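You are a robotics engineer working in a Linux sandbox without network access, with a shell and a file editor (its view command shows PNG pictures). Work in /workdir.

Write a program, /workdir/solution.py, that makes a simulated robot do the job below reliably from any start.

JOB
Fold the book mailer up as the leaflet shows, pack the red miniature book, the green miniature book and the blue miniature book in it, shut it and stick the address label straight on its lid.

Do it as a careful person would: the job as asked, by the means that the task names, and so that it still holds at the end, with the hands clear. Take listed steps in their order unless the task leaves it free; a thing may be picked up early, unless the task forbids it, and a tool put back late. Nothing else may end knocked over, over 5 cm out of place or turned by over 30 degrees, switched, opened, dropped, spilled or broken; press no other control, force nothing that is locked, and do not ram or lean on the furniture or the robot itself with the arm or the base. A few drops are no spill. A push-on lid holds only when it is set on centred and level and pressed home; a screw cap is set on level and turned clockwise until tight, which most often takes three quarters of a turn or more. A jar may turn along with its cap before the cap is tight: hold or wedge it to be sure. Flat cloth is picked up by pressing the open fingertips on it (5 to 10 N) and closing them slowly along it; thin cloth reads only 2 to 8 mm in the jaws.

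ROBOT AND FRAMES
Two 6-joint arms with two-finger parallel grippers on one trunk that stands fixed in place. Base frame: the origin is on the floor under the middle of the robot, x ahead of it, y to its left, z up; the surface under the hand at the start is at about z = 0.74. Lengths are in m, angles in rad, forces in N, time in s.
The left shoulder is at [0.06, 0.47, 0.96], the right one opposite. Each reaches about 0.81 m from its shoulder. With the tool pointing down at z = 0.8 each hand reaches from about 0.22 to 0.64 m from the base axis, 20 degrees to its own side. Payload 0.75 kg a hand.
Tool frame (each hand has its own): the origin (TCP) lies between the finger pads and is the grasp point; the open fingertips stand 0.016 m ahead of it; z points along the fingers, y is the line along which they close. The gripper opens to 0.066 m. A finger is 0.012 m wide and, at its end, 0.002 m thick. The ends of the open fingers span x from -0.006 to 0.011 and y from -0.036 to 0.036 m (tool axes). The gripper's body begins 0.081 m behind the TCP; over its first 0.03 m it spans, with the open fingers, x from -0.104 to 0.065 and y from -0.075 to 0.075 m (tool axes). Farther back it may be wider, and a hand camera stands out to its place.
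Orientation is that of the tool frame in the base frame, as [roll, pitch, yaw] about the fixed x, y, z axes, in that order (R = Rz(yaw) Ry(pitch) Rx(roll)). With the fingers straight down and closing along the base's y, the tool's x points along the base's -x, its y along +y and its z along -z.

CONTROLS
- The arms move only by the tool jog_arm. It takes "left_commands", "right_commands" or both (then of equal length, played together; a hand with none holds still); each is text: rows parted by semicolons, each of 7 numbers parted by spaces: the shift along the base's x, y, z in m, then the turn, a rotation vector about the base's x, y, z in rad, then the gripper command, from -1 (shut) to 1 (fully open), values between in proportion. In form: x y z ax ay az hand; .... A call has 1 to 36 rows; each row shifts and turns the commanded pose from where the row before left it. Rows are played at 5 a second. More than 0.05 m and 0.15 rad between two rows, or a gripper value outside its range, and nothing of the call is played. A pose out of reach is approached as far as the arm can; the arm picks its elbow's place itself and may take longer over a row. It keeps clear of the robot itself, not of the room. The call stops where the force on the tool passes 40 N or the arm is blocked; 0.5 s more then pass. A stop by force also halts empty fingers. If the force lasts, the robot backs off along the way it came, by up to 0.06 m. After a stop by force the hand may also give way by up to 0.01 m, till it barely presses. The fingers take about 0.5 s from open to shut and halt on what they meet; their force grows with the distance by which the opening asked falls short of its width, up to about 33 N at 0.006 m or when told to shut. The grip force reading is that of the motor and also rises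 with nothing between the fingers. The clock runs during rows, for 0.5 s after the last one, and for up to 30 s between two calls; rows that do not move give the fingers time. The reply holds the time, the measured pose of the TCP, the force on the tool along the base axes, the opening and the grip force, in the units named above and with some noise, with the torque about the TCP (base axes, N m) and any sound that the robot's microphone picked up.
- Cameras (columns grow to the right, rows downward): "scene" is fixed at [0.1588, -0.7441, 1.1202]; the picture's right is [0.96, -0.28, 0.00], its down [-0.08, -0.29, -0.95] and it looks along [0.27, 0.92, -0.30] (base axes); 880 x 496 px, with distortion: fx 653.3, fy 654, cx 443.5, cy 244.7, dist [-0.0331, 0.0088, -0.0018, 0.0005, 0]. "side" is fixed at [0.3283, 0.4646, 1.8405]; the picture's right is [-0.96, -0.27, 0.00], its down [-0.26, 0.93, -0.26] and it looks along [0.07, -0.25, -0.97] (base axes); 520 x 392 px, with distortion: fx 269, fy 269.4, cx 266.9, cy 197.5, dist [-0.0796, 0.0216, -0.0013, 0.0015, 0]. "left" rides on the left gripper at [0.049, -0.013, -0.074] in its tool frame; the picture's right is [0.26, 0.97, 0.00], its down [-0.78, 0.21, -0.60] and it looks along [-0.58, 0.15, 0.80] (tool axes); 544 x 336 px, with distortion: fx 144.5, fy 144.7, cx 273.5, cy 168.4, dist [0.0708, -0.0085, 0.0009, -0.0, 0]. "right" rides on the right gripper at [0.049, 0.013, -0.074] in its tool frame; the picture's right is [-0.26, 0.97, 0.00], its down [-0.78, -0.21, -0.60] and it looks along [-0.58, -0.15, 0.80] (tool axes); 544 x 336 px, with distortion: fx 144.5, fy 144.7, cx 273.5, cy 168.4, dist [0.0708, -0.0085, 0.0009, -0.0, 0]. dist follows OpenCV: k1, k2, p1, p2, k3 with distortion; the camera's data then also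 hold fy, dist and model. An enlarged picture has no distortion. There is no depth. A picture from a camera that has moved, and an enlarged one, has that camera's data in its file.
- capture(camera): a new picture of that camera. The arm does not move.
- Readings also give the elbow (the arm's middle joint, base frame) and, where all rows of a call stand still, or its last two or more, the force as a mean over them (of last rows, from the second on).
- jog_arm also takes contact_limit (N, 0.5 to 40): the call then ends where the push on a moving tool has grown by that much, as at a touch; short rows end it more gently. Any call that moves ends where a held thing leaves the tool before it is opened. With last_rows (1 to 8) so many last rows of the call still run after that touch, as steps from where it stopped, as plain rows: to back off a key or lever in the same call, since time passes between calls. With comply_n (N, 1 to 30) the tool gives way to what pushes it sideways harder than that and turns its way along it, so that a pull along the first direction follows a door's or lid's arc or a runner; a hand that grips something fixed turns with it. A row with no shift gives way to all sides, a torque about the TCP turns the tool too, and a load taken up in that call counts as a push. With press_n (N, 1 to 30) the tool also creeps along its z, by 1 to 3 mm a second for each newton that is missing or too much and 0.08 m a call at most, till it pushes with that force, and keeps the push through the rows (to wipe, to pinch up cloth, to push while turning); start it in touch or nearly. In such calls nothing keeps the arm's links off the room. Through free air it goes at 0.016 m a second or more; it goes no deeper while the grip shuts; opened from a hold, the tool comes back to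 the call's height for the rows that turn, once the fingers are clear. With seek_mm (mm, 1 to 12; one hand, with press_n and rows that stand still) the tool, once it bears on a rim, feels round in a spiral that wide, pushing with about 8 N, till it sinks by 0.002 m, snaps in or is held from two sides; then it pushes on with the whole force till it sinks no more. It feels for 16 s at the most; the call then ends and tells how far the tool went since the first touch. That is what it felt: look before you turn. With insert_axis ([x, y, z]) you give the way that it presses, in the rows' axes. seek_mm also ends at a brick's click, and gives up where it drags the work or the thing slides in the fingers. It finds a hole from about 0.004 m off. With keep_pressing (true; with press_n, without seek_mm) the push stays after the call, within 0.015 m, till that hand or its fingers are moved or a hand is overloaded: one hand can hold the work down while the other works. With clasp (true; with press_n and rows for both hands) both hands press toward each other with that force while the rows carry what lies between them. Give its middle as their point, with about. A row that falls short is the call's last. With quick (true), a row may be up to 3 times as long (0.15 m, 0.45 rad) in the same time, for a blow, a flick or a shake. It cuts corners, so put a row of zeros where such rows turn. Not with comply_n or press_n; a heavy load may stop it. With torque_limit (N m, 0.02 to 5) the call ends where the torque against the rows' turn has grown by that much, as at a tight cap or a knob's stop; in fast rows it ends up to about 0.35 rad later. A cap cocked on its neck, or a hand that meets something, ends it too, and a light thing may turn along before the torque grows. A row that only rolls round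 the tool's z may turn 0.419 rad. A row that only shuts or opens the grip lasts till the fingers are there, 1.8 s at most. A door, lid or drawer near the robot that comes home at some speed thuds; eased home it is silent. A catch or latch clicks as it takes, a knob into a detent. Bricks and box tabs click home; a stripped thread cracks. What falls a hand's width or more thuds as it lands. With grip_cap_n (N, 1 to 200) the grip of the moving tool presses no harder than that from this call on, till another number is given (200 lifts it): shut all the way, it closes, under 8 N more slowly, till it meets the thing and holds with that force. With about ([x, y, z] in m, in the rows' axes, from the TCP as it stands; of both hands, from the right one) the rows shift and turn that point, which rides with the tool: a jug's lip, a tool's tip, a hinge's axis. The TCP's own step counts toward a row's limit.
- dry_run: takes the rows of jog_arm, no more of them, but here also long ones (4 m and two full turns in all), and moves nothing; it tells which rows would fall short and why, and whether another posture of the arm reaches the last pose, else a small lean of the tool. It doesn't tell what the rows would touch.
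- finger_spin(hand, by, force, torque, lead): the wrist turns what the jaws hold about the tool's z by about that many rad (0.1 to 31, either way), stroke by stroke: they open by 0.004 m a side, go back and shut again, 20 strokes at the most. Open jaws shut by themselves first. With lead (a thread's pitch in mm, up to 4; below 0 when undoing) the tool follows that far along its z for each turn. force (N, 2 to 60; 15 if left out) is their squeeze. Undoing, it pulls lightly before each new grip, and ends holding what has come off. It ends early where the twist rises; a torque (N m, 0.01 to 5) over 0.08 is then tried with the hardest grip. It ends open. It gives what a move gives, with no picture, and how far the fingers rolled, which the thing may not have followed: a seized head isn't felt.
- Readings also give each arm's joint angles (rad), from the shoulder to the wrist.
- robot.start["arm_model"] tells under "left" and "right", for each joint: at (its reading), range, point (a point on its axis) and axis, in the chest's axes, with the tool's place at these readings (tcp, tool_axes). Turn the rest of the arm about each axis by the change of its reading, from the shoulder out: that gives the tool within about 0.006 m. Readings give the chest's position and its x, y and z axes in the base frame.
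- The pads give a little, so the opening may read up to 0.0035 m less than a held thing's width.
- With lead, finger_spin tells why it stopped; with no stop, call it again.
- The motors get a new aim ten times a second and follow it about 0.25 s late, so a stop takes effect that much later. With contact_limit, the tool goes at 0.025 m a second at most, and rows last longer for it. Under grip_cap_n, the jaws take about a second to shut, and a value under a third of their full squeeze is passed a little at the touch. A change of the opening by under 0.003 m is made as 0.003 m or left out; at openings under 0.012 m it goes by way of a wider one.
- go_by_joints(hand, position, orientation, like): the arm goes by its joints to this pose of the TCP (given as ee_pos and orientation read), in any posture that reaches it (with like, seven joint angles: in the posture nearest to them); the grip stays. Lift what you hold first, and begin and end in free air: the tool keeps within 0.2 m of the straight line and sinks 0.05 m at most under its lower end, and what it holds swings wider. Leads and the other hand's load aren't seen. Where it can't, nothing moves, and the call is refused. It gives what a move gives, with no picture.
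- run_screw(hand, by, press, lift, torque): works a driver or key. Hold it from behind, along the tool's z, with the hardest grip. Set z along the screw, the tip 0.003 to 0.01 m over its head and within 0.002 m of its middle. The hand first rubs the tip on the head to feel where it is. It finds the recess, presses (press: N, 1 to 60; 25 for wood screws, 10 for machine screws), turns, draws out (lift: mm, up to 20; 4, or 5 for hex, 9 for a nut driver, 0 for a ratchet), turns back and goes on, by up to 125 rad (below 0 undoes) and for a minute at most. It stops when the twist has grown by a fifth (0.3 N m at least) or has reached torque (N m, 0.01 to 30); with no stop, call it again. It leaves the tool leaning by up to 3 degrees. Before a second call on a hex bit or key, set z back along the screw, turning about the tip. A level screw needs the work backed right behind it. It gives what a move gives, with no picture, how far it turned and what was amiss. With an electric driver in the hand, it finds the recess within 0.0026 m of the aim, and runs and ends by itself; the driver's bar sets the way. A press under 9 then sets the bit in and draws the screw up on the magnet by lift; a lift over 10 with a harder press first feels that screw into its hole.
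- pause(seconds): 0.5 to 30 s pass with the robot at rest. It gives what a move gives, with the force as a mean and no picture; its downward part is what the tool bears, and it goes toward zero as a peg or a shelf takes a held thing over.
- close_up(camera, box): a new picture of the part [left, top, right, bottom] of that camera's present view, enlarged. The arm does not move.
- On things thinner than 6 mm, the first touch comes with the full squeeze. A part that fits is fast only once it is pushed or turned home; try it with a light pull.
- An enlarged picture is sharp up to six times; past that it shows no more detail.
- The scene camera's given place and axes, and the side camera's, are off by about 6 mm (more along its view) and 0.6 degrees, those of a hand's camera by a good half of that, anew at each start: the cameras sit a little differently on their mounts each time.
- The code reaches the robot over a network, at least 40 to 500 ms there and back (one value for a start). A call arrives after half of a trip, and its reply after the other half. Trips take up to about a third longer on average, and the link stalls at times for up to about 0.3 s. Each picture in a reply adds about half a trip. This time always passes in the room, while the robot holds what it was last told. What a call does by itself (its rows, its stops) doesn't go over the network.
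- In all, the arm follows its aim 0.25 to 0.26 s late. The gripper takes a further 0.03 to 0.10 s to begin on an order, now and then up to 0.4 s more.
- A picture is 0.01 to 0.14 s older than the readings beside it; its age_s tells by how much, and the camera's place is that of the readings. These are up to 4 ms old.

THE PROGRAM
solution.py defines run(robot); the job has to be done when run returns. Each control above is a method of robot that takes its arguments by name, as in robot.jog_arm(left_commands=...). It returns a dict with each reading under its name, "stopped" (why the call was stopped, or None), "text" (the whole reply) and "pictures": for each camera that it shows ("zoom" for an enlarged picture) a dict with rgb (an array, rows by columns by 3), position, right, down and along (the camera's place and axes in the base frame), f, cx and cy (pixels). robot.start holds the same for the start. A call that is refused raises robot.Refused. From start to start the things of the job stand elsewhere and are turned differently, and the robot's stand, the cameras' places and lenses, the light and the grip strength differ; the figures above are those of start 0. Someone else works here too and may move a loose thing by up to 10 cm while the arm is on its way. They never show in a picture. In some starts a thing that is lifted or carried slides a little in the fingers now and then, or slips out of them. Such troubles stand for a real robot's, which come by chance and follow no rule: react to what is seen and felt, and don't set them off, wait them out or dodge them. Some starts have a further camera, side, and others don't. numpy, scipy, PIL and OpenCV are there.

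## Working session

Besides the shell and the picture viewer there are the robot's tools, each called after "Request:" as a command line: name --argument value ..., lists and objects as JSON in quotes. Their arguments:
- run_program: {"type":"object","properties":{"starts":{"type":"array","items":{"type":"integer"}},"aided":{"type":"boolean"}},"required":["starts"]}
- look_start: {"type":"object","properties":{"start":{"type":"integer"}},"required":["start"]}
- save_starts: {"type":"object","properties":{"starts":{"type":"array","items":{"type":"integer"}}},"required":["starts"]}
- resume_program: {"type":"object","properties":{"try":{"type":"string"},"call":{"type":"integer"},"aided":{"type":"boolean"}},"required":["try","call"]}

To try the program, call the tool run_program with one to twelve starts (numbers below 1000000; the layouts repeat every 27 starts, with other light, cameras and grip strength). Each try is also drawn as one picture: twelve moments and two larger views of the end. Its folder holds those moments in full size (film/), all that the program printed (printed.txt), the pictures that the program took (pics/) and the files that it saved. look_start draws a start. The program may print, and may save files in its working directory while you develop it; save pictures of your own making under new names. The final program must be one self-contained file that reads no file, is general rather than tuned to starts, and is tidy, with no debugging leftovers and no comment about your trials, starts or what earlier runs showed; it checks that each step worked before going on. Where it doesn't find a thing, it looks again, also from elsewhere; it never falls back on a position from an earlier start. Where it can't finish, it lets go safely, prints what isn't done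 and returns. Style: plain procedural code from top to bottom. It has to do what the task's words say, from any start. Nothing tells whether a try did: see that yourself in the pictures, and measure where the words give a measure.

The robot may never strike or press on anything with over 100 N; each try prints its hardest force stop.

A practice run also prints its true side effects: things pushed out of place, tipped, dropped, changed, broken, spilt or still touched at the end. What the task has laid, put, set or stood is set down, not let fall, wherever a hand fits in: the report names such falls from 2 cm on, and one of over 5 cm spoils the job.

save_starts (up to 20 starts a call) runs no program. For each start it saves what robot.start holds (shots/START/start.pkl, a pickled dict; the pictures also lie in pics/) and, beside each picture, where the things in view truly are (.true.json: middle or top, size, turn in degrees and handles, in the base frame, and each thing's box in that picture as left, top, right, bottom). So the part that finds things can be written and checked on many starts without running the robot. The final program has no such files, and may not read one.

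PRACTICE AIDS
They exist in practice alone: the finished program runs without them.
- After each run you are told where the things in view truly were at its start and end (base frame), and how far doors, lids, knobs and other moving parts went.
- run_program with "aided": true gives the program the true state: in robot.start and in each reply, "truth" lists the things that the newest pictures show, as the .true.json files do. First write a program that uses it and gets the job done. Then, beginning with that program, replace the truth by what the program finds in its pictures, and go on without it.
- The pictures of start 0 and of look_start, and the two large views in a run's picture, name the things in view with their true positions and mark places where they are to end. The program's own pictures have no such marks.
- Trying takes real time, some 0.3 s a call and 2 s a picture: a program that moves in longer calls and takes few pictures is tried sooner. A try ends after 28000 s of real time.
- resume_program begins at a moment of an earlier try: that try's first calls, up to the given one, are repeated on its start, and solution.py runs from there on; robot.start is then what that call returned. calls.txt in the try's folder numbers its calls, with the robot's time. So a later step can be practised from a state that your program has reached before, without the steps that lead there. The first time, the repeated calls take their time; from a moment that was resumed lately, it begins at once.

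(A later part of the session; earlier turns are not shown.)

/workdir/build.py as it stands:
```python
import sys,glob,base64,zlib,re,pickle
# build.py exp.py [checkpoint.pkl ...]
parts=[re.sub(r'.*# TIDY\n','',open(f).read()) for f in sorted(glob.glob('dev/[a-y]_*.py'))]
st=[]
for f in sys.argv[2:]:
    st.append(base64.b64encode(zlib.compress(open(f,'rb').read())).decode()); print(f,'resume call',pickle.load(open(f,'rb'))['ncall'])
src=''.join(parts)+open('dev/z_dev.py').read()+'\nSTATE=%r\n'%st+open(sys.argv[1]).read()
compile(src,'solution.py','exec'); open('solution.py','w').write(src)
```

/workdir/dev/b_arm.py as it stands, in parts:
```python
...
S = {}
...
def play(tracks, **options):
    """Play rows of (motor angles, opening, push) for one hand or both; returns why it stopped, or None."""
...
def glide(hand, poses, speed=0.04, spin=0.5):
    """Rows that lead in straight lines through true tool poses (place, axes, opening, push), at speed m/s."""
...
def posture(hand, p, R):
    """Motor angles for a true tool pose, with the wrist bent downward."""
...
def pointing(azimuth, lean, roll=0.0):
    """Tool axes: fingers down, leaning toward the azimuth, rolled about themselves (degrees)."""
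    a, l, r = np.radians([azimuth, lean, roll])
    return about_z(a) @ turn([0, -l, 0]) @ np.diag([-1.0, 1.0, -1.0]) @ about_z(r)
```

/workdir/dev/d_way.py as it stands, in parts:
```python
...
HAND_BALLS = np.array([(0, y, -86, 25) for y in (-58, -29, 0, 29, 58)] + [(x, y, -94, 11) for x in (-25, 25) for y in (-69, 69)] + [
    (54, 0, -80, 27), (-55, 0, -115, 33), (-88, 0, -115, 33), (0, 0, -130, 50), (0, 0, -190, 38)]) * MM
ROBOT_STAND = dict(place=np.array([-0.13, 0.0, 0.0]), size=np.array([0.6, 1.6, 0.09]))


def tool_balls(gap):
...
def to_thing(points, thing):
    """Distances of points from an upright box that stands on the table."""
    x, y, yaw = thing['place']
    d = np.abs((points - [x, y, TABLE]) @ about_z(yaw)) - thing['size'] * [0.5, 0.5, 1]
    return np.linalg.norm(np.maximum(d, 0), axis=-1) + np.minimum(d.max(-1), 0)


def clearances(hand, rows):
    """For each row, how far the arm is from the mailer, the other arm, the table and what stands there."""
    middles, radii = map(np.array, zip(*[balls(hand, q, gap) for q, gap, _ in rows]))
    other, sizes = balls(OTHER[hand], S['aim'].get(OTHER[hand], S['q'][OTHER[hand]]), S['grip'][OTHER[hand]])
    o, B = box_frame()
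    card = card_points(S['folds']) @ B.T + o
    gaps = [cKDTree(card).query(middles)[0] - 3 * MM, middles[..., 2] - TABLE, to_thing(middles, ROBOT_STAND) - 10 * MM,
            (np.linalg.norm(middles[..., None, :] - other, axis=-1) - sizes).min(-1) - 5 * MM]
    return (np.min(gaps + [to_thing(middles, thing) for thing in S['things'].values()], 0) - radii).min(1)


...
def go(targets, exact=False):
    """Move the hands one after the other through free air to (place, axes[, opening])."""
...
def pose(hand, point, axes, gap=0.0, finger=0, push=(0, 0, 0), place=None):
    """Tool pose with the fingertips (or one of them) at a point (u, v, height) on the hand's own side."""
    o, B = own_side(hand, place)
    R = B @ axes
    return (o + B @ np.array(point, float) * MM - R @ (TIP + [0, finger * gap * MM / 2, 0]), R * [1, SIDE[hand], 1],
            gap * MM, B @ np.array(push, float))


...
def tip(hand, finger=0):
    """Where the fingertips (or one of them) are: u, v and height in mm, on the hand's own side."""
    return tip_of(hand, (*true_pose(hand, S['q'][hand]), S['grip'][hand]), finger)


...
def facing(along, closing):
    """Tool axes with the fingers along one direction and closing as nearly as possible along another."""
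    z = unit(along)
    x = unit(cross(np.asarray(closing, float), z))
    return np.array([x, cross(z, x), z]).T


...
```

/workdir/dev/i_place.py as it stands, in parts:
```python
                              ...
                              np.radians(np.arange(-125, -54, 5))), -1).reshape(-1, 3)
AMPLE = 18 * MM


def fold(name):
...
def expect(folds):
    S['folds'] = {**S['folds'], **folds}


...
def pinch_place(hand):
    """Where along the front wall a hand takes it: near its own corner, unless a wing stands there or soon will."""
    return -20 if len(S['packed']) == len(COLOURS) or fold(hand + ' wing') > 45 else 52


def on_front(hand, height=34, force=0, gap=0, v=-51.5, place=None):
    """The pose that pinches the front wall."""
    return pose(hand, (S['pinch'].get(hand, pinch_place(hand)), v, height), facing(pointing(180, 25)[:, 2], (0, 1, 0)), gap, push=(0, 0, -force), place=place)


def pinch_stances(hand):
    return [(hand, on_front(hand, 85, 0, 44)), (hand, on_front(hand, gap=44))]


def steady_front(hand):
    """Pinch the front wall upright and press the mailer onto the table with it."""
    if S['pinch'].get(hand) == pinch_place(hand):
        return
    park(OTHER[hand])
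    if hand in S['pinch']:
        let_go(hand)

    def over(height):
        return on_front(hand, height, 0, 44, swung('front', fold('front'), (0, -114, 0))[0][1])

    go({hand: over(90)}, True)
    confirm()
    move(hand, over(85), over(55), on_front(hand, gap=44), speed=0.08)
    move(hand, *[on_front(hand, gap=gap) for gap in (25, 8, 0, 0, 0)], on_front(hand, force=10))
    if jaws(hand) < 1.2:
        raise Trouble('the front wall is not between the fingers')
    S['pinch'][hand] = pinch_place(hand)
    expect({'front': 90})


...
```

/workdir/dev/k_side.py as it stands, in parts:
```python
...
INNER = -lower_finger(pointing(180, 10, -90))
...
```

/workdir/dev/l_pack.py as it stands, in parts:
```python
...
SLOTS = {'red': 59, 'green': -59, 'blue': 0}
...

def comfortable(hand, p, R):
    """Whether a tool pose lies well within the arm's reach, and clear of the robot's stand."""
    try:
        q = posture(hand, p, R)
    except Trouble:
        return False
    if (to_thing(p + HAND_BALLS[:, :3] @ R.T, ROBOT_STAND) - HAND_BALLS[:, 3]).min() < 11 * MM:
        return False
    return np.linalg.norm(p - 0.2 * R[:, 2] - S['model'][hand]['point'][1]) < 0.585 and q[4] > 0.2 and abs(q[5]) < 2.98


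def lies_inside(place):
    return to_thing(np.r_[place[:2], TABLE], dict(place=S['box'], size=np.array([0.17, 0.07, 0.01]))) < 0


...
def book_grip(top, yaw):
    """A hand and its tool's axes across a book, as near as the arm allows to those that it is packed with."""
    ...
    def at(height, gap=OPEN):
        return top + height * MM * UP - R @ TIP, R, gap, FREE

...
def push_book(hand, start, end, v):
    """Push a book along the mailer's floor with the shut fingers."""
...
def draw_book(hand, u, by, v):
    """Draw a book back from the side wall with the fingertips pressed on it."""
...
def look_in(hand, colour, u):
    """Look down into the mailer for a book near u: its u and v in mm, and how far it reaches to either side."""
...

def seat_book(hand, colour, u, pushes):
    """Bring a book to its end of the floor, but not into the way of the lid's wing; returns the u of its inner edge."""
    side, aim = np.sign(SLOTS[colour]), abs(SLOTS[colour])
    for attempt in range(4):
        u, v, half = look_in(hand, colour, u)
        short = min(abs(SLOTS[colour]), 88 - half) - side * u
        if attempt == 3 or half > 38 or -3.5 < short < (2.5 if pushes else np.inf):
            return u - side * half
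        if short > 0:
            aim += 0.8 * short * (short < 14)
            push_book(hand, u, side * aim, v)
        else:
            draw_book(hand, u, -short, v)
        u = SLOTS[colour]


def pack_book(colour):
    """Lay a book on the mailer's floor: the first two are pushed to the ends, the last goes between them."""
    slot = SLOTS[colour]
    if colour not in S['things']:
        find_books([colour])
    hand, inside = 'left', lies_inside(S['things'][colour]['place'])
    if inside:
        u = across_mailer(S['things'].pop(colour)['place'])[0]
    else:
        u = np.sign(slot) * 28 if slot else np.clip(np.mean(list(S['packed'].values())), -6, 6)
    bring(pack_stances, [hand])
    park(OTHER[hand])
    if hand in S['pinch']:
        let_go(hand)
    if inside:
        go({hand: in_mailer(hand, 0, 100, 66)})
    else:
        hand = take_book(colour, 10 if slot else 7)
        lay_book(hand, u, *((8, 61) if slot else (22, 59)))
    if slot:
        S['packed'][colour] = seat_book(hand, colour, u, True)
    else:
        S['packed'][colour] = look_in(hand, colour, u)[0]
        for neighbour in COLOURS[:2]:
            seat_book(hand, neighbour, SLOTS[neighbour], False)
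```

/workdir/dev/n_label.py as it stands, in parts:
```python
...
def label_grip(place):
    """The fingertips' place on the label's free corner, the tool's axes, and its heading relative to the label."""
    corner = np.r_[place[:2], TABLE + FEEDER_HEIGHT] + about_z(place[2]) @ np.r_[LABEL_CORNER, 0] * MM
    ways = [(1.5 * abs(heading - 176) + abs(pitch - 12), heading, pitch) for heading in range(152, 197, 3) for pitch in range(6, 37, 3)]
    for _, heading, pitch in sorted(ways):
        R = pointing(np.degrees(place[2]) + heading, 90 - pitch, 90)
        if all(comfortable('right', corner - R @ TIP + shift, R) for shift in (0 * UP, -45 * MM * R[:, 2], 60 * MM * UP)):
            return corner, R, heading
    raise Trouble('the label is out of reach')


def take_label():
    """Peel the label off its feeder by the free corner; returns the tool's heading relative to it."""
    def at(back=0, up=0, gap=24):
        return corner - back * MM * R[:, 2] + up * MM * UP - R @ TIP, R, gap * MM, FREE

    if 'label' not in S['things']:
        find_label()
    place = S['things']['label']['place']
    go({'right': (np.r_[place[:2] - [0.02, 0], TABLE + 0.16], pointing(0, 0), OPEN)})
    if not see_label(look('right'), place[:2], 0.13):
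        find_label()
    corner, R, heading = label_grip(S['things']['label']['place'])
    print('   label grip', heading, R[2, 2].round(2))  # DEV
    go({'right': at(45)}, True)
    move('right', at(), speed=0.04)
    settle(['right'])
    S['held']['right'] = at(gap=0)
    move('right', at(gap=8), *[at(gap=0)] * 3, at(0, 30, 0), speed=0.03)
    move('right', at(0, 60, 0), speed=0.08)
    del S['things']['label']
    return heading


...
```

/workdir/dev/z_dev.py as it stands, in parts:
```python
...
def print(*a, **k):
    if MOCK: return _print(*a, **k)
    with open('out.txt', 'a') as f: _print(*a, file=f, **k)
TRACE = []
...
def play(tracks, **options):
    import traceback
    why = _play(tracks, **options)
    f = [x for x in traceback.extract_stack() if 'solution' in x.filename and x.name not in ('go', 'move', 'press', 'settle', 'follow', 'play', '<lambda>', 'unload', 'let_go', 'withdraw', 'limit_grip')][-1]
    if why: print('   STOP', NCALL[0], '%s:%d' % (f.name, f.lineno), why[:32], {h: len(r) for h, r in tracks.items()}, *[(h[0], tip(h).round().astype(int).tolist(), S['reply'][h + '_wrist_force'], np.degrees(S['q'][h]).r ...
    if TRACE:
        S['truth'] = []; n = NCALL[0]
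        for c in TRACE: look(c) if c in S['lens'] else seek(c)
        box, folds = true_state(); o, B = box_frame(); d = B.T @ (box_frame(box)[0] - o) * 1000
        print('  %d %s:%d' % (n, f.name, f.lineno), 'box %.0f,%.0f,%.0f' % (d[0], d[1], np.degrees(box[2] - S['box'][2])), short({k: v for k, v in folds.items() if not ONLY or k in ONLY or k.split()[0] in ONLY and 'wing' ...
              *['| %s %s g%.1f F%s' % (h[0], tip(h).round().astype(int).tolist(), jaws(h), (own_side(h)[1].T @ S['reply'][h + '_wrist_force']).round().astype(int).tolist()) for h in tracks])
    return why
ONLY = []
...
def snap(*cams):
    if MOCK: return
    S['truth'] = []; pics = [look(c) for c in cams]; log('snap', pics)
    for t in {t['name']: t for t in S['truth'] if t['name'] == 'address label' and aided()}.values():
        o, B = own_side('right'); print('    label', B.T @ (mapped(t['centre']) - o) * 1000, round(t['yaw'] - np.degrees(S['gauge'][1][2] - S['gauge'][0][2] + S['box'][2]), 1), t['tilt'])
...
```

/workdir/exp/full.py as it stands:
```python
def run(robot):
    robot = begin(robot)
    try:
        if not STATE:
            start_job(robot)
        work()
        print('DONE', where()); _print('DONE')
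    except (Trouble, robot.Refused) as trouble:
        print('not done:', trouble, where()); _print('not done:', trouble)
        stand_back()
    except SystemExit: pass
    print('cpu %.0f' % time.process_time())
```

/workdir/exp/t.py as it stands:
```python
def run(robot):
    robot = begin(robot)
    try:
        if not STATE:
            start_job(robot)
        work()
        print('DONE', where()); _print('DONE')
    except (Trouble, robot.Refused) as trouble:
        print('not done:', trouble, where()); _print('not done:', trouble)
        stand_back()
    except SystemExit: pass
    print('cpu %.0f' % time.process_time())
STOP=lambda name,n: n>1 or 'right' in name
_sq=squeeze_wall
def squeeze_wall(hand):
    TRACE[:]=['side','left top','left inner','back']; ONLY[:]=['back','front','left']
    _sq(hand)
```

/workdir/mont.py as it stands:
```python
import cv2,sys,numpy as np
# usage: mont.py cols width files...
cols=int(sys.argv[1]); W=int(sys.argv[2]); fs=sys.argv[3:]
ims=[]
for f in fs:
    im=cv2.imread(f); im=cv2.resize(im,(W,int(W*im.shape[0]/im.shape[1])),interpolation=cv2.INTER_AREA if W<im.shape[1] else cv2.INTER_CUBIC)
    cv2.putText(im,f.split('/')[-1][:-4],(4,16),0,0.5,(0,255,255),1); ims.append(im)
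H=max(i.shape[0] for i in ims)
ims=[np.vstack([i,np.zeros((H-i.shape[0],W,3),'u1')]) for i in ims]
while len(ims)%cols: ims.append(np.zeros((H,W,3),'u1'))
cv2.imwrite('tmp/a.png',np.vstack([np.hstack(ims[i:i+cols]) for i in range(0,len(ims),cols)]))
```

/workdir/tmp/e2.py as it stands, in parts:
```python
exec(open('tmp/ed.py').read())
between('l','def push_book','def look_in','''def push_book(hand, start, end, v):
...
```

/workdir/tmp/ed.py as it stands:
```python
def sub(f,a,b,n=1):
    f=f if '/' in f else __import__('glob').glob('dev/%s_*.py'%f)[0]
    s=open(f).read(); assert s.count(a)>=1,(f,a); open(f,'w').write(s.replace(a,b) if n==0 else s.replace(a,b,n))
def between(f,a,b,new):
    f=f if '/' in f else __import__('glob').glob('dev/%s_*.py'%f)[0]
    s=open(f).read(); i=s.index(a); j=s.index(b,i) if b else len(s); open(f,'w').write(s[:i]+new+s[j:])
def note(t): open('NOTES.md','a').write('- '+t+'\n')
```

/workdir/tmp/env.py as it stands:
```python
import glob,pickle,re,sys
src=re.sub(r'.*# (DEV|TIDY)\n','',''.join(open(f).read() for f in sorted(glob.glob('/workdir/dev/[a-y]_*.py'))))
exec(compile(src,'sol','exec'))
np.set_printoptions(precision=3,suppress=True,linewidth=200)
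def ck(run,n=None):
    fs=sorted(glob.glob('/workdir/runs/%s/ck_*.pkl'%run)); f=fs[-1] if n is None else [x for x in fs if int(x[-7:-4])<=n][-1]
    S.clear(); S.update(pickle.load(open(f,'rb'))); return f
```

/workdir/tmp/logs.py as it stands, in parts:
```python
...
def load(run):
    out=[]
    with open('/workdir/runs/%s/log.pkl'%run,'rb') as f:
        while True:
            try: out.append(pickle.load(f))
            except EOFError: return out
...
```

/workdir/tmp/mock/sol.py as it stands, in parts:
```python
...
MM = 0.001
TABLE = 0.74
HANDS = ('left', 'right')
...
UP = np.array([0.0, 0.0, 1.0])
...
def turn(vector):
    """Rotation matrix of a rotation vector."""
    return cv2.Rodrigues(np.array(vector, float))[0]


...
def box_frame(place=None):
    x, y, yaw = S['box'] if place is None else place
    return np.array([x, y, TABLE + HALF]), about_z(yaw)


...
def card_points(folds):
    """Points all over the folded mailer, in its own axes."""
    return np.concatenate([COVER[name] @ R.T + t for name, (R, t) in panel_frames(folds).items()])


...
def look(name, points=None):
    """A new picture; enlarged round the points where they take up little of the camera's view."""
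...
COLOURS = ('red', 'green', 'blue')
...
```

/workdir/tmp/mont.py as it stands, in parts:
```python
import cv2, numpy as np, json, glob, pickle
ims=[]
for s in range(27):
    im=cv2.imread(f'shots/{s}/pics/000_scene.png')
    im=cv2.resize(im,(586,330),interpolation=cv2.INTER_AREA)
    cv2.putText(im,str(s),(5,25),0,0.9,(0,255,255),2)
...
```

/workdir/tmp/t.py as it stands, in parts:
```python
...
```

```bash
cd /workdir && python3 - <<'EOF'
exec(open('tmp/ed.py').read())
sub('d',"""ROBOT_STAND = dict(place=np.array([-0.13, 0.0, 0.0]), size=np.array([0.6, 1.6, 0.09]))
""","""ROBOT_STAND = dict(place=np.array([-0.13, 0.0, 0.0]), size=np.array([0.6, 1.6, 0.09]))
TABLE_END = 0.67
""")
sub('d','''    o, B = box_frame()
    card = card_points(S['folds']) @ B.T + o
    gaps = [cKDTree(card).query(middles)[0] - 3 * MM, middles[..., 2] - TABLE, to_thing(middles, ROBOT_STAND) - 10 * MM,
''','''    gaps = [to_card(middles) - 3 * MM, middles[..., 2] - TABLE, TABLE_END - middles[..., 1], to_thing(middles, ROBOT_STAND) - 10 * MM,
''')
sub('d','''def clearances(hand, rows):
    """For each row, how far the arm is from the mailer, the other arm, the table and what stands there."""''','''def to_card(points):
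    o, B = box_frame()
    return cKDTree(card_points(S['folds']) @ B.T + o).query(points)[0]


def clearances(hand, rows):
    """For each row, how far the arm is from the mailer, the other arm, the table, its left end and what stands on it."""''')
between('l','def comfortable','def lies_inside','''def comfortable(hand, p, R):
    """Whether a tool pose lies well within the arm's reach, clear of the mailer, the table's left end and the robot itself."""
    middles, wrist = p + HAND_BALLS[:, :3] @ R.T, p - 0.2 * R[:, 2] - S['model'][hand]['point'][1]
    gaps = np.min([to_thing(middles, ROBOT_STAND), to_card(middles), TABLE_END + 0.03 - middles[:, 1]], 0) - HAND_BALLS[:, 3]
    if gaps.min() < 11 * MM or np.linalg.norm(wrist) > 0.585 or np.linalg.norm(wrist + 0.09 * UP) < 0.155:
        return False
    try:
        q = posture(hand, p, R)
    except Trouble:
        return False
    return q[4] > 0.2 and abs(q[5]) < 2.98


''')
sub('n',"-45 * MM * R[:, 2]","-32 * MM * R[:, 2]")
sub('n',"go({'right': at(45)}, True)","go({'right': at(32)}, True)")
between('l','def seat_book','def pack_book','''def seat_book(hand, colour, u):
    """Bring a book to its end of the floor; returns the u of its inner edge."""
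    side, aim = np.sign(SLOTS[colour]), abs(SLOTS[colour])
    for attempt in range(4):
        u, v, half = look_in(hand, colour, u)
        short = min(abs(SLOTS[colour]), 89 - half) - side * u
        if attempt == 3 or half > 38 or short < 2.5:
            return u - side * half
        aim += 0.8 * short * (short < 14)
        push_book(hand, u, side * aim, v)
        u = SLOTS[colour]


def close_up_book(hand, colour):
    """Draw an end book up to the middle one, out of the way of the lid's wing."""
    u = SLOTS[colour]
    for _ in range(3):
        u, v, half = look_in(hand, colour, u)
        if abs(u) + half < 85:
            return
        draw_book(hand, u, abs(u) + half - 83, v)


''')
sub('l',"seat_book(hand, colour, u, True)","seat_book(hand, colour, u)")
sub('l',"seat_book(hand, neighbour, SLOTS[neighbour], False)","close_up_book(hand, neighbour)")
sub('l',"close_up_book","tuck_book",0)
EOF
cat > tmp/grips.py <<'EOF'
exec(open('/workdir/tmp/env.py').read())
import json,time
for d in sorted(glob.glob('/workdir/runs/10[24]_start*')+glob.glob('/workdir/runs/094_start*')):
    run=d.split('/')[-1]; out=run[9:]+': '
    cks=[pickle.load(open(f,'rb')) for f in sorted(glob.glob(d+'/ck_*.pkl'))]
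    c=[x for x in cks if all(x['pressed'][h]>=2 for h in HANDS) and not x['packed']]
    if c:
        S.clear(); S.update(c[0])
        for col in COLOURS:
            pl=S['things'][col]['place']
            try:
                h,R=book_grip(np.r_[pl[:2],.768],pl[2]); out+='%s az%.0f l%.0f, '%(h[0],np.degrees(np.arctan2(-R[1,0],-R[0,0]))+180,np.degrees(np.arccos(-R[2,2])))
            except Trouble: out+='NONE, '
    c=[x for x in cks if x['folds'].get('lid',0)>80] or cks
    S.clear(); S.update(c[0])
    try:
        c,R,h=label_grip(S['things']['label']['place']); out+='label %d p%.0f'%(h,np.degrees(np.arcsin(-R[2,2])))
    except Trouble: out+='label NONE'
    print(out)
EOF
python3 tmp/grips.py; cat exp/t.py | tail -5
```

```text
28: l az104 l18, l az107 l18, l az109 l18, label 176 p12
31: label 176 p12
32: l az181 l18, l az184 l18, l az187 l18, label 176 p12
33: l az110 l18, l az188 l18, l az190 l18, label 176 p12
36: label 176 p12
39: l az204 l18, l az208 l18, l az211 l18, label 179 p12
48: l az34 l18, l az218 l18, l az219 l18, label 176 p12
52: l az172 l18, l az175 l18, l az177 l12, label 182 p36
54: l az93 l18, l az97 l18, l az99 l18, label 176 p12
56: l az139 l18, l az323 l18, l az326 l18, label 176 p12
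57: l az100 l18, l az212 l18, l az285 l18, label 176 p12
58: l az117 l18, l az300 l18, l az303 l18, label 179 p12
62: l az343 l18, l az172 l18, l az175 l18, label 176 p27
63: label 176 p12
64: l az152 l18, l az155 l18, l az333 l18, label 179 p12
65: l az98 l18, l az101 l18, l az103 l18, label 176 p12
67: l az39 l18, l az222 l18, l az225 l18, label 176 p12
68: l az169 l18, l az173 l18, l az350 l18, label 176 p12
63: label 176 p12
69: l az94 l18, l az98 l18, l az99 l18, label 176 p12
70: l az11 l18, l az194 l18, l az195 l18, label 176 p12
71: l az194 l18, l az17 l18, l az19 l18, label 176 p12
72: l az113 l18, l az116 l18, l az118 l18, label 176 p12
73: l az189 l18, l az192 l18, l az14 l18, label 176 p12
74: l az86 l18, l az269 l18, l az92 l18, label 191 p12
75: l az34 l18, l az217 l18, l az220 l18, label 176 p12
76: l az340 l18, l az163 l18, l az167 l18, label 176 p12
77: l az100 l18, l az103 l18, l az108 l18, label 176 p30
78: l az268 l18, l az271 l18, l az94 l18, label 176 p12
93: l az205 l18, l az207 l18, l az211 l18, label 179 p12
STOP=lambda name,n: n>1 or 'right' in name
_sq=squeeze_wall
def squeeze_wall(hand):
    TRACE[:]=['side','left top','left inner','back']; ONLY[:]=['back','front','left']
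    _sq(hand)
```

```bash
cd /workdir && python3 -c "
exec(open('tmp/ed.py').read()); note('104 fixes: TABLE_END wall in routes, comfortable() checks mailer + own shoulder, tuck_book draws end books to <85')"; cat exp/full.py > exp/t.py; cat >> exp/t.py <<'EOF'
STOP=lambda name,n: n>1 or 'right' in name
_sq=squeeze_wall
def squeeze_wall(hand):
    TRACE[:]=['side','left top','left inner','back','left back ear','left front ear']; ONLY[:]=['back','front','left']
    play({hand:[(S['aim'][hand],S['grip'][hand],S['push'][hand])]}); snap('left','right')
    _sq(hand); snap('left','right')
_lg=limit_grip
def limit_grip(hand,force):
    if force==16: snap('left','right'); raise SystemExit
    _lg(hand,force)
EOF
python3 build.py exp/t.py runs/104_start63/ck_242.pkl
```

```text
runs/104_start63/ck_242.pkl resume call 242
```

Request:
resume_program --try "104_start63" --call 242 --aided true

```text
start 63: the program ran to its end; ended at 433 s after 85 calls; force stops 0; side effects: none; picture: runs/105_start63/film.png
truly, at the start (base frame, m): book mailer middle [0.35, 0.075, 0.741], turned -123.0 degrees; miniature book middle [0.506, 0.328, 0.76], turned -40.0 degrees; book mailer inside top [0.353, 0.073, 0.743], turned -123.0 degrees; miniature book middle [0.571, 0.415, 0.76], turned -37.0 degrees; miniature book middle [0.636, 0.501, 0.76], turned -34.0 degrees; address label middle [0.396, -0.253, 0.815], turned -104.0 degrees; book mailer left inner wall middle [0.46, 0.247, 0.741], turned to -0.0 degrees (shut 90.0, open 0.0); book mailer left front ear middle [0.347, 0.222, 0.741], turned to -0.0 degrees (shut 90.0, open 0.0); book mailer right outer wall middle [0.278, -0.039, 0.741], turned to -0.0 degrees (shut 90.0, open 0.0); book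 mailer left wall top middle [0.441, 0.219, 0.741], turned to -0.0 degrees (shut 90.0, open 0.0); book mailer right wall top middle [0.259, -0.068, 0.741], turned to -0.0 degrees (shut 90.0, open 0.0); book mailer right back ear middle [0.353, -0.072, 0.741], turned to 0.0 degrees (shut 90.0, open 0.0); book mailer right front ear middle [0.215, 0.016, 0.741], turned to -0.0 degrees (shut 90.0, open 0.0); book mailer right inner wall middle [0.241, -0.097, 0.741], turned to -0.0 degrees (shut 90.0, open 0.0); book mailer left outer wall middle [0.423, 0.189, 0.741], turned to -0.0 degrees (shut 90.0, open 0.0); book board middle [0.571, 0.415, 0.746], turned -37.0 degrees
truly, at the end (base frame, m): book mailer middle [0.349, 0.064, 0.741], turned -85.0 degrees; miniature book middle [0.506, 0.328, 0.76], turned -40.0 degrees; book mailer inside top [0.353, 0.064, 0.743], turned -85.0 degrees; miniature book middle [0.571, 0.415, 0.76], turned -37.0 degrees; miniature book middle [0.636, 0.501, 0.76], turned -34.0 degrees; address label middle [0.396, -0.253, 0.815], turned -104.0 degrees; book mailer left lid wing middle [0.396, 0.183, 0.854], turned to -7.0 degrees (shut 90.0, open 0.0); book mailer right lid wing middle [0.414, -0.046, 0.854], turned to -0.0 degrees (shut 90.0, open 0.0); book mailer left wall top middle [0.34, 0.164, 0.804], turned to 93.1 degrees (shut 90.0, open 0.0); book mailer left outer wall middle [0.34, 0.167, 0.773], turned to 89.6 degrees (shut 90.0, open 0.0); book mailer right front ear middle [0.295, -0.059, 0.772], turned to -38.2 degrees (shut 90.0, open 0.0); book mailer left inner wall middle [0.34, 0.16, 0.773], turned to 86.2 degrees (shut 90.0, open 0.0); book mailer right inner wall middle [0.368, -0.139, 0.743], turned to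 0.2 degrees (shut 90.0, open 0.0); book mailer left back ear middle [0.37, 0.166, 0.772], turned to 89.5 degrees (shut 90.0, open 0.0); book mailer right wall top middle [0.365, -0.105, 0.742], turned to -0.3 degrees (shut 90.0, open 0.0); book mailer right back ear middle [0.421, -0.051, 0.771], turned to -22.4 degrees (shut 90.0, open 0.0)
truly, parts that move: book mailer left inner wall turns from 90 (shut) to 0 (open) degrees: -0 at the start, -0 to 112.5 on the way, 86.2 at the end; book mailer left front ear turns from 90 (shut) to 0 (open) degrees: -0 at the start, -74.3 to 172 on the way, 89.5 at the end; book mailer right outer wall turns from 90 (shut) to 0 (open) degrees: -0 at the start, -0 to 0.9 on the way, 0.8 at the end; book mailer left wall top turns from 90 (shut) to 0 (open) degrees: -0 at the start, -0 to 96.4 on the way, 93.1 at the end; book mailer right wall top turns from 90 (shut) to 0 (open) degrees: -0 at the start, -0.4 to 0.2 on the way, -0.3 at the end; book mailer right back ear turns from 90 (shut) to 0 (open) degrees: 0 at the start, -54.5 to 0.1 on the way, -22.4 at the end; book mailer right front ear turns from 90 (shut) to 0 (open) degrees: -0 at the start, -74.3 to -0 on the way, -38.2 at the end; book mailer right inner wall turns from 90 (shut) to 0 (open) degrees: -0 at the start, -0 to 0.4 on the way, 0.2 at the end
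```

```bash
cd /workdir && cut -c1-170 runs/105_start63/out.txt; sed -n '246,287p' runs/104_start63/calls.txt | tr '\n' ';' | sed 's/ s jog_arm//g'
```

```text
>> roll the left wall in [242, 372s] 354,18,-107 B86 F90 LBE97 LFE101 LO46 LT27 RBE-24 RFE-38
   plan roll_stances left 18 [340.  60. -85.]
    ~ 246 roll_flap/bring m[-1,1,-1] n159 s0.67 tilt1 | e[-1,-2,1] 
   plan roll_stances left 16 None
    ~ 249 roll_flap/c m[-1,2,-1] n136 s0.76  | e[-2,0,0] 
  252 squeeze_wall:2683 box 2,0,-0 B86 F91 LBE94 LFE96 LI59 LO90 LT96 | l [89, -19, 28] g26.4 F[-3, 2, 1]
    label [317.8  24.5  75. ] -18.0 0
  256 squeeze_wall:1747 box 2,0,-0 B86 F91 LBE94 LFE96 LI59 LO90 LT96 | l [89, -19, 28] g26.4 F[-3, 2, 1]
  258 squeeze_wall:1748 box 2,0,-0 B86 F91 LBE93 LFE95 LI64 LO90 LT96 | l [90, -19, 20] g25.1 F[9, -6, 10]
  260 squeeze_wall:1750 box 3,1,-1 B86 F91 LBE90 LFE90 LI111 LO90 LT69 | l [96, -18, 20] g12.3 F[11, -3, 19]
  262 squeeze_wall:1751 box 2,1,-0 B86 F91 LBE90 LFE90 LI112 LO90 LT67 | l [98, -18, 19] g9.3 F[-13, 9, -6]
   squeezed 9.3
  264 squeeze_wall:1755 box 0,-1,1 B86 F91 LBE90 LFE90 LI105 LO90 LT75 | l [100, -22, 19] g8.3 F[8, -6, 2]
    label [317.8  24.5  75. ] -18.0 0
   stroke 8
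  268 roll_flap:1774 box 0,-0,1 B86 F91 LBE90 LFE90 LI105 LO90 LT75 | l [99, -21, 19] g9.0 F[4, -3, 3]
  270 roll_flap:1775 box -1,-1,1 B86 F91 LBE90 LFE90 LI105 LO90 LT75 | l [100, -23, 21] g9.1 F[-5, 3, -15]
  272 roll_flap:1776 box -1,-1,1 B86 F91 LBE90 LFE90 LI105 LO90 LT75 | l [100, -23, 21] g9.0 F[-5, 4, -14]
   TEXT 274 ['heard: click']
  274 roll_flap:1777 box -1,-0,1 B88 F90 LBE90 LFE90 LI99 LO90 LT81 | l [100, -22, 5] g9.3 F[-1, 0, 10]
   misfit 6
  276 roll_flap:1779 box -1,-2,1 B88 F91 LBE90 LFE90 LI99 LO90 LT81 | l [101, -23, 9] g9.1 F[-9, 6, -17]
   misfit 6
  278 roll_flap:1781 box -1,-2,1 B88 F91 LBE89 LFE90 LI99 LO90 LT81 | l [101, -22, 9] g8.3 F[-6, 4, -13]
  280 roll_flap:1782 box -2,-1,1 B88 F91 LBE90 LFE90 LI98 LO90 LT81 | l [100, -20, 15] g26.2 F[-10, 6, -6]
  282 roll_flap:1783 box -2,-1,1 B88 F91 LBE90 LFE90 LI98 LO90 LT81 | l [102, -22, 76] g26.2 F[0, -1, -7]
  284 roll_flap:1784 box -2,-0,1 B88 F90 LBE90 LFE90 LI98 LO90 LT81 | l [101, -21, 71] g0.0 F[1, -1, 4]
  286 roll_flap:1785 box -2,-0,1 B88 F90 LBE90 LFE90 LI98 LO90 LT81 | l [100, -21, 71] g0.0 F[-4, 3, -3]
  288 roll_flap:1786 box -2,-0,1 B88 F90 LBE89 LFE90 LI86 LO90 LT93 | l [101, -22, 65] g0.0 F[-1, 1, 22]
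   top pressed 101.33285007745667 [100.9 -21.7  64.5]
  290 roll_flap:1790 box -2,-0,1 B88 F90 LBE90 LFE90 LI86 LO90 LT93 | l [100, -21, 105] g0.0 F[0, 0, -7]
  292 park:1242 box -2,-0,1 B88 F90 LBE90 LFE90 LI90 LO90 LT90 | l [204, -18, 185] g65.9 F[-5, 9, 0]
  302 park:1240 box -2,-0,1 B88 F90 LBE90 LFE90 LI90 LO90 LT90 | r [53, -50, 34] g39.8 F[1, -2, 1]
  312 park:1240 box -2,-0,1 B88 F90 LBE90 LFE90 LI90 LO90 LT90 | r [83, -50, 90] g39.8 F[-10, 7, -5]
  322 park:1242 box -2,-0,1 B88 F91 LBE90 LFE90 LI86 LO90 LT93 | r [208, -22, 188] g65.8 F[-7, 9, -1]
    ~ 327 roll_flap m[-1,-2,2] n487 s0.74 B89 | e[1,-2,1] 
>> bend the right wing back [327, 432s] 340,63,-84 B89 F90 LW-5 RBE-22 RFE-35
cpu 5
246 378.6 s capture;247 383.2;248 383.2 s capture;249 383.4 s capture;250 385.7;251 390.4;252 391.2;253 392.5;254 393.3;255 395.3;256 396.7;257 397.9;258 399.1;259 399.9;260 402.1;261 403.4;262 404.7;263 406.0;264 408.2;265 409.4;266 410.9;267 412.2;268 414.6;269 415.4;270 417.0;271 418.2;272 420.6;273 421.9;274 423.5;275 424.8;276 425.9;277 427.5;278 428.9;279 429.9;280 431.3;281 433.1;282 436.8;283 438.5;284 439.7;285 446.0;286 446.1 s close_up;287 446.2 s capture;
```

```bash
cd /workdir && cat exp/full.py > exp/t.py; cat >> exp/t.py <<'EOF'
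STOP=lambda name,n: n>1 or 'right' in name
_mv=move
def move(hand,*poses,**pace):
    import traceback
    if traceback.extract_stack()[-2].name=='roll_flap' and not ONLY or len(poses)==6 and pace.get('speed')==.04:
        TRACE[:]=['side','left top','left inner','back','left back ear','left front ear']; ONLY[:]=['back','front','left']
        for p in poses: _mv(hand,p,**pace)
    else: _mv(hand,*poses,**pace)
_lg=limit_grip
def limit_grip(hand,force):
    if force==16:
        o,B=box_frame()
        for n,c in [('a','left'),('b','right'),('c','scene')]:
            p=look(c,None if c=='left' else o+np.array([[-100,40,40],[-100,60,70],[-60,-50,70],[-120,-50,0]])*MM@B.T); cv2.imwrite('v%s.png'%n,p['rgb'][...,::-1])
        raise SystemExit
    _lg(hand,force)
EOF
python3 build.py exp/t.py runs/104_start63/ck_287.pkl
```

```text
runs/104_start63/ck_287.pkl resume call 287
```

Request:
resume_program --try "104_start63" --call 287 --aided true

```text
start 63: the program ran to its end; ended at 504 s after 68 calls; force stops 0; side effects: parcel front is still touched; parcel left side is still touched; parcel left inner is still touched; picture: runs/106_start63/film.png
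truly, at the start (base frame, m): book mailer middle [0.35, 0.075, 0.741], turned -123.0 degrees; miniature book middle [0.506, 0.328, 0.76], turned -40.0 degrees; book mailer inside top [0.353, 0.073, 0.743], turned -123.0 degrees; miniature book middle [0.571, 0.415, 0.76], turned -37.0 degrees; miniature book middle [0.636, 0.501, 0.76], turned -34.0 degrees; address label middle [0.396, -0.253, 0.815], turned -104.0 degrees; book mailer left inner wall middle [0.46, 0.247, 0.741], turned to -0.0 degrees (shut 90.0, open 0.0); book mailer left front ear middle [0.347, 0.222, 0.741], turned to -0.0 degrees (shut 90.0, open 0.0); book mailer right outer wall middle [0.278, -0.039, 0.741], turned to -0.0 degrees (shut 90.0, open 0.0); book mailer left wall top middle [0.441, 0.219, 0.741], turned to -0.0 degrees (shut 90.0, open 0.0); book mailer right wall top middle [0.259, -0.068, 0.741], turned to -0.0 degrees (shut 90.0, open 0.0); book mailer right back ear middle [0.353, -0.072, 0.741], turned to 0.0 degrees (shut 90.0, open 0.0); book mailer right front ear middle [0.215, 0.016, 0.741], turned to -0.0 degrees (shut 90.0, open 0.0); book mailer right inner wall middle [0.241, -0.097, 0.741], turned to -0.0 degrees (shut 90.0, open 0.0); book mailer left outer wall middle [0.423, 0.189, 0.741], turned to -0.0 degrees (shut 90.0, open 0.0); book board middle [0.571, 0.415, 0.746], turned -37.0 degrees
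truly, at the end (base frame, m): book mailer middle [0.387, 0.061, 0.749], turned -75.0 degrees; miniature book middle [0.506, 0.328, 0.76], turned -40.0 degrees; book mailer inside top [0.391, 0.062, 0.751], turned -75.0 degrees; miniature book middle [0.571, 0.415, 0.76], turned -37.0 degrees; miniature book middle [0.636, 0.501, 0.76], turned -34.0 degrees; address label middle [0.396, -0.253, 0.815], turned -104.0 degrees; book mailer left outer wall middle [0.36, 0.159, 0.788], turned to 90.2 degrees (shut 90.0, open 0.0); book mailer left inner wall middle [0.361, 0.152, 0.791], turned to 115.4 degrees (shut 90.0, open 0.0); book mailer left wall top middle [0.36, 0.153, 0.82], turned to 64.5 degrees (shut 90.0, open 0.0); book mailer right front ear middle [0.356, -0.071, 0.771], turned to -38.2 degrees (shut 90.0, open 0.0); book mailer front wall middle [0.338, 0.046, 0.779], turned to 91.4 degrees (shut 90.0, open 0.0); book mailer right outer wall middle [0.423, -0.069, 0.743], turned to 3.7 degrees (shut 90.0, open 0.0); book mailer back wall middle [0.44, 0.074, 0.782], turned to 84.7 degrees (shut 90.0, open 0.0); book mailer right wall top middle [0.432, -0.102, 0.743], turned to -0.3 degrees (shut 90.0, open 0.0); book mailer right back ear middle [0.48, -0.04, 0.773], turned to -22.4 degrees (shut 90.0, open 0.0); book mailer left lid wing middle [0.418, 0.181, 0.87], turned to -7.0 degrees (shut 90.0, open 0.0)
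truly, parts that move: book mailer left inner wall turns from 90 (shut) to 0 (open) degrees: -0 at the start, -0 to 119.6 on the way, 115.4 at the end; book mailer left front ear turns from 90 (shut) to 0 (open) degrees: -0 at the start, -0 to 100.9 on the way, 89.7 at the end; book mailer right outer wall turns from 90 (shut) to 0 (open) degrees: -0 at the start, -0 to 3.7 on the way, 3.7 at the end; book mailer left wall top turns from 90 (shut) to 0 (open) degrees: -0 at the start, -0 to 72.1 on the way, 64.5 at the end; book mailer right wall top turns from 90 (shut) to 0 (open) degrees: -0 at the start, -0.3 to -0 on the way, -0.3 at the end; book mailer right back ear turns from 90 (shut) to 0 (open) degrees: 0 at the start, -22.4 to 0 on the way, -22.4 at the end; book mailer right front ear turns from 90 (shut) to 0 (open) degrees: -0 at the start, -38.2 to -0 on the way, -38.2 at the end; book mailer right inner wall turns from 90 (shut) to 0 (open) degrees: -0 at the start, -0 to 0.2 on the way, 0.2 at the end
```

```bash
cd /workdir && grep -v "label" runs/106_start63/out.txt | cut -c1-150 | sed 's/[a-z_]*:[0-9]* box//'; python3 mont.py 3 420 runs/106_start63/v?.png
```

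```text
>> roll the left wall in [287, 446s] 340,64,-84 B86 F92 LBE90 LFE90 LI90 LO50 LT89 LW-5 RBE-23 RFE-36
   plan roll_stances left 19 [380.  60. -75.]
    ~ 293 ing/carry/steady_front/c m[-3,0,0] n174 s0.63  | e[-1,-2,1] 
    ~ 299 roll_flap/bring m[5,0,0] n154 s0.57 tilt3 | e[2,-1,1] 
   plan roll_stances left 15 None
    ~ 302 roll_flap/c m[-3,0,0] n150 s0.60  | e[-1,-1,0] LT=39(+50) LI=70(+20)
  303  1,1,-0 B85 F91 LBE90 LFE89 LI70 LO48 LT39 | l [138, -21, 129] g66.0 F[-9, 6, -4]
  307  1,1,-0 B85 F91 LBE89 LFE89 LI70 LO48 LT39 | l [134, -21, 60] g66.0 F[-1, 2, 4]
  309  1,1,-0 B85 F91 LBE89 LFE89 LI70 LO58 LT39 | l [105, -23, 62] g66.0 F[8, -5, 2]
  311  1,1,-0 B85 F91 LBE89 LFE89 LI70 LO81 LT39 | l [82, -22, 65] g66.0 F[10, -5, 3]
  313  1,1,-0 B85 F91 LBE89 LFE89 LI74 LO83 LT41 | l [85, -21, 48] g49.6 F[9, -4, 4]
  315  1,1,-0 B85 F91 LBE89 LFE89 LI82 LO89 LT46 | l [83, -21, 38] g44.0 F[11, -5, 3]
  317  2,2,-1 B85 F91 LBE92 LFE94 LI91 LO88 LT50 | l [84, -20, 31] g39.7 F[11, -5, 3]
  319  2,2,-1 B85 F91 LBE90 LFE93 LI97 LO88 LT53 | l [88, -21, 27] g34.2 F[10, -5, 4]
  321  3,3,-1 B85 F91 LBE90 LFE91 LI103 LO89 LT56 | l [90, -20, 23] g28.2 F[-13, 5, -6]
  323  3,3,-1 B85 F91 LBE90 LFE91 LI103 LO89 LT56 | l [90, -20, 23] g28.2 F[-11, 6, -4]
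  325  5,5,-2 B85 F91 LBE90 LFE90 LI118 LO90 LT62 | l [95, -18, 15] g9.8 F[5, -2, 3]
  327  5,5,-2 B85 F91 LBE90 LFE90 LI118 LO90 LT62 | l [96, -18, 15] g8.9 F[4, 0, 4]
  329  1,1,0 B85 F91 LBE90 LFE90 LI119 LO90 LT60 | l [98, -25, 16] g9.1 F[-14, 5, -11]
   squeezed 9.1
  331  -0,1,-0 B85 F91 LBE90 LFE90 LI118 LO90 LT62 | l [100, -23, 18] g8.1 F[11, -5, 0]
   stroke 8
  333  -0,1,-0 B85 F91 LBE90 LFE90 LI118 LO90 LT62 | l [100, -23, 18] g8.9 F[8, -4, 1]
   misfit 5
  335  -0,1,-0 B85 F91 LBE90 LFE90 LI118 LO90 LT62 | l [101, -24, 20] g8.9 F[-2, 0, -14]
   misfit 5
  337  -0,1,-0 B85 F91 LBE90 LFE90 LI118 LO90 LT62 | l [101, -24, 20] g8.9 F[-3, 1, -14]
  339  -0,2,-0 B85 F90 LBE90 LFE90 LI117 LO90 LT63 | l [100, -22, 7] g9.3 F[-4, 2, 13]
   stroke 12
  341  -0,2,-0 B85 F90 LBE90 LFE90 LI117 LO90 LT63 | l [100, -22, 6] g9.2 F[2, 0, 9]
   misfit 8
  343  -2,-0,0 B85 F91 LBE90 LFE90 LI117 LO90 LT62 | l [102, -24, 20] g9.3 F[-1, 1, -8]
   misfit 8
  345  -2,-0,0 B85 F91 LBE90 LFE90 LI117 LO90 LT62 | l [102, -24, 21] g8.6 F[0, 0, -7]
  347  -2,1,0 B85 F89 LBE90 LFE90 LI114 LO90 LT66 | l [101, -24, 5] g9.2 F[1, -1, 19]
   stroke 16
  349  -2,1,0 B85 F89 LBE90 LFE90 LI114 LO90 LT66 | l [102, -23, 2] g9.1 F[-5, 3, 12]
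   misfit 14
  351  -2,-2,1 B85 F91 LBE90 LFE90 LI115 LO90 LT64 | l [103, -24, 18] g9.3 F[-2, 0, -14]
cpu 5
```

```bash
cd /workdir && python3 -c "
exec(open('tmp/ed.py').read()); note('63 roll fail: top crease peaks at 72 in first roll (suspect inner wall pivots on ear edge while outer wall leans out); retries bend only inner; cap-4 slide-up lifts the box')"; cat exp/full.py > exp/t.py; cat >> exp/t.py <<'EOF'
STOP=lambda name,n: n>1 or 'right' in name
_mv=move
def move(hand,*poses,**pace):
    if len(poses)>=6 and pace.get('speed')==.04:
        TRACE[:]=['side','left top','left inner','back','left outer']; ONLY[:]=['back','left outer','left top','left inner','left back ear']
        rows=glide(hand,poses,**pace)
        for k in range(0,len(rows),2): play({hand:rows[k:k+2]}); print('      fingers',tip(hand,INNER),tip(hand,-INNER))
        raise SystemExit
    else: _mv(hand,*poses,**pace)
EOF
python3 build.py exp/t.py runs/104_start63/ck_242.pkl
```

```text
runs/104_start63/ck_242.pkl resume call 242
```

Request:
resume_program --try "104_start63" --call 242 --aided true

```text
start 63: the program ran to its end; ended at 398 s after 27 calls; force stops 0; side effects: parcel front is still touched; parcel left side is still touched; parcel left inner is still touched; picture: runs/107_start63/film.png
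truly, at the start (base frame, m): book mailer middle [0.35, 0.075, 0.741], turned -123.0 degrees; miniature book middle [0.506, 0.328, 0.76], turned -40.0 degrees; book mailer inside top [0.353, 0.073, 0.743], turned -123.0 degrees; miniature book middle [0.571, 0.415, 0.76], turned -37.0 degrees; miniature book middle [0.636, 0.501, 0.76], turned -34.0 degrees; address label middle [0.396, -0.253, 0.815], turned -104.0 degrees; book mailer left inner wall middle [0.46, 0.247, 0.741], turned to -0.0 degrees (shut 90.0, open 0.0); book mailer left front ear middle [0.347, 0.222, 0.741], turned to -0.0 degrees (shut 90.0, open 0.0); book mailer right outer wall middle [0.278, -0.039, 0.741], turned to -0.0 degrees (shut 90.0, open 0.0); book mailer left wall top middle [0.441, 0.219, 0.741], turned to -0.0 degrees (shut 90.0, open 0.0); book mailer right wall top middle [0.259, -0.068, 0.741], turned to -0.0 degrees (shut 90.0, open 0.0); book mailer right back ear middle [0.353, -0.072, 0.741], turned to 0.0 degrees (shut 90.0, open 0.0); book mailer right front ear middle [0.215, 0.016, 0.741], turned to -0.0 degrees (shut 90.0, open 0.0); book mailer right inner wall middle [0.241, -0.097, 0.741], turned to -0.0 degrees (shut 90.0, open 0.0); book mailer left outer wall middle [0.423, 0.189, 0.741], turned to -0.0 degrees (shut 90.0, open 0.0); book board middle [0.571, 0.415, 0.746], turned -37.0 degrees
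truly, at the end (base frame, m): book mailer middle [0.351, 0.06, 0.742], turned -86.0 degrees; miniature book middle [0.506, 0.328, 0.76], turned -40.0 degrees; book mailer inside top [0.355, 0.061, 0.743], turned -86.0 degrees; miniature book middle [0.571, 0.415, 0.76], turned -37.0 degrees; miniature book middle [0.636, 0.501, 0.76], turned -34.0 degrees; address label middle [0.396, -0.253, 0.815], turned -104.0 degrees; book mailer left front ear middle [0.316, 0.157, 0.771], turned to 94.1 degrees (shut 90.0, open 0.0); book mailer left inner wall middle [0.345, 0.143, 0.776], turned to 55.9 degrees (shut 90.0, open 0.0); book mailer left outer wall middle [0.344, 0.163, 0.773], turned to 90.5 degrees (shut 90.0, open 0.0); book mailer left wall top middle [0.344, 0.159, 0.804], turned to 98.2 degrees (shut 90.0, open 0.0); book mailer left back ear middle [0.375, 0.161, 0.773], turned to 92.6 degrees (shut 90.0, open 0.0); book mailer right front ear middle [0.293, -0.061, 0.772], turned to -38.2 degrees (shut 90.0, open 0.0); book mailer front wall middle [0.3, 0.057, 0.773], turned to 90.9 degrees (shut 90.0, open 0.0); book mailer right outer wall middle [0.36, -0.074, 0.742], turned to 0.4 degrees (shut 90.0, open 0.0); book mailer left lid wing middle [0.404, 0.179, 0.854], turned to -6.9 degrees (shut 90.0, open 0.0); book mailer back wall middle [0.404, 0.064, 0.773], turned to 86.4 degrees (shut 90.0, open 0.0)
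truly, parts that move: book mailer left inner wall turns from 90 (shut) to 0 (open) degrees: -0 at the start, -0 to 55.9 on the way, 55.9 at the end; book mailer left front ear turns from 90 (shut) to 0 (open) degrees: -0 at the start, -0 to 100.9 on the way, 94.1 at the end; book mailer right outer wall turns from 90 (shut) to 0 (open) degrees: -0 at the start, -0 to 0.4 on the way, 0.4 at the end; book mailer left wall top turns from 90 (shut) to 0 (open) degrees: -0 at the start, -0 to 98.2 on the way, 98.2 at the end; book mailer right wall top turns from 90 (shut) to 0 (open) degrees: -0 at the start, -0.3 to -0 on the way, -0.3 at the end; book mailer right back ear turns from 90 (shut) to 0 (open) degrees: 0 at the start, -22.4 to 0 on the way, -22.4 at the end; book mailer right front ear turns from 90 (shut) to 0 (open) degrees: -0 at the start, -38.2 to -0 on the way, -38.2 at the end; book mailer right inner wall turns from 90 (shut) to 0 (open) degrees: -0 at the start, -0 to 0.2 on the way, 0.2 at the end
```

```bash
cd /workdir && cat > tmp/tr.sh <<'EOF'
grep -v "label" runs/$1/out.txt | cut -c1-150 | sed 's/[a-z_<>]*:[0-9]* box//; s/ | l \[[^]]*\]//' | awk '/fingers/{sub(/ *fingers/,""); gsub(/ +/," "); printf "%s", $0; next}{printf "\n%s", $0}'; echo
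EOF
sh tmp/tr.sh 107_start63
```

```text
>> roll the left wall in [242, 372s] 354,18,-107 B86 F90 LBE97 LFE101 LO46 LT27 RBE-24 RFE-38
   plan roll_stances left 18 [340.  60. -85.]
    ~ 246 roll_flap/bring m[1,3,-1] n169 s0.65 tilt0 | e[2,1,0] 
   plan roll_stances left 15 None
    ~ 249 roll_flap/c m[-2,0,0] n133 s0.84  | e[0,0,0] 
  251  -0,-0,-0 B86 LBE101 LO71 LT36 g32.4 F[0, -1, 4] [119.8 -20.7 85.6] [151.3 -24.2 76.3]
  253  -0,-0,-0 B86 LBE101 LO84 LT36 g42.3 F[0, 1, 5] [ 98.4 -20.1 87.6] [137.4 -22.8 72. ]
  255  -0,-0,-0 B86 LBE101 LO89 LT45 g51.2 F[6, -5, 4] [ 86.1 -20.2 83.1] [132.8 -21.9 62.4]
  257  -0,-0,-0 B86 LBE101 LI9 LO91 LT60 g58.6 F[8, -6, 5] [ 77.1 -20.5 75.3] [131. -21.8 52.4]
  259  -0,-0,-0 B86 LBE101 LI9 LO91 LT80 g57.4 F[7, -5, 4] [ 68.5 -19.1 65.8] [122.4 -19.7 45.8]
  261  -0,-0,-0 B86 LBE101 LI11 LO91 LT92 g49.9 F[8, -6, 4] [ 61.8 -19.7 56.3] [109.1 -20.2 41.2]
  263  -0,-0,-0 B86 LBE99 LI31 LO91 LT89 g45.4 F[7, -3, 6] [ 59.2 -19.7 42.9] [104.8 -20.1 35.8]
  265  -1,-0,-0 B86 LBE96 LI40 LO91 LT97 g39.3 F[10, -6, 6] [ 64.7 -19. 31.4] [105.6 -19.6 31. ]
  268  0,0,-0 B86 LBE93 LI56 LO90 LT98 g26.8 F[11, -5, 2] [ 77.2 -18.6 27.5] [104.8 -18.9 28.7]
cpu 3
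```

```bash
cd /workdir && python3 - <<'EOF'
exec(open('tmp/ed.py').read())
between('i','def on_front(','def pinch_stances','''def on_front(hand, height=34, force=0, gap=0, v=-51.5, place=None):
    """The pose that pinches the front wall, a little short of upright so that the inner walls get past its rim."""
    along = turn([np.radians(90 - PINCHED_AT), 0, 0])
    point = (S['pinch'].get(hand, pinch_place(hand)), v + 32 * along[1, 2], height)
    return pose(hand, point, along @ facing(pointing(180, 25)[:, 2], (0, 1, 0)), gap, push=(0, 0, -force), place=place)


''')
sub('i',"AMPLE = 18 * MM\n","AMPLE = 18 * MM\nPINCHED_AT = 87.5\n")
sub('i',"    expect({'front': 90})\n","    expect({'front': PINCHED_AT})\n")
sub('i',"    along = turn([np.radians(90","    out = turn([np.radians(90"); sub('i',"32 * along[1, 2]","32 * out[1, 2]"); sub('i',"point, along @ facing","point, out @ facing")
EOF
cat >> exp/t.py <<'EOF'
PINCHED_AT=92
_sf=steady_front
def steady_front(hand):
    _sf(hand); _mv(hand,*[on_front(hand,force=10)]*3)
EOF
sed -i "s/ONLY\[:\]=\['back',/ONLY[:]=['back','front',/" exp/t.py; python3 build.py exp/t.py runs/104_start63/ck_242.pkl; python3 -c "
exec(open('tmp/env.py').read()); print(turn([np.radians(2.5),0,0])[1,2]*32)"
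```

```text
runs/104_start63/ck_242.pkl resume call 242
-1.395820395690752
```

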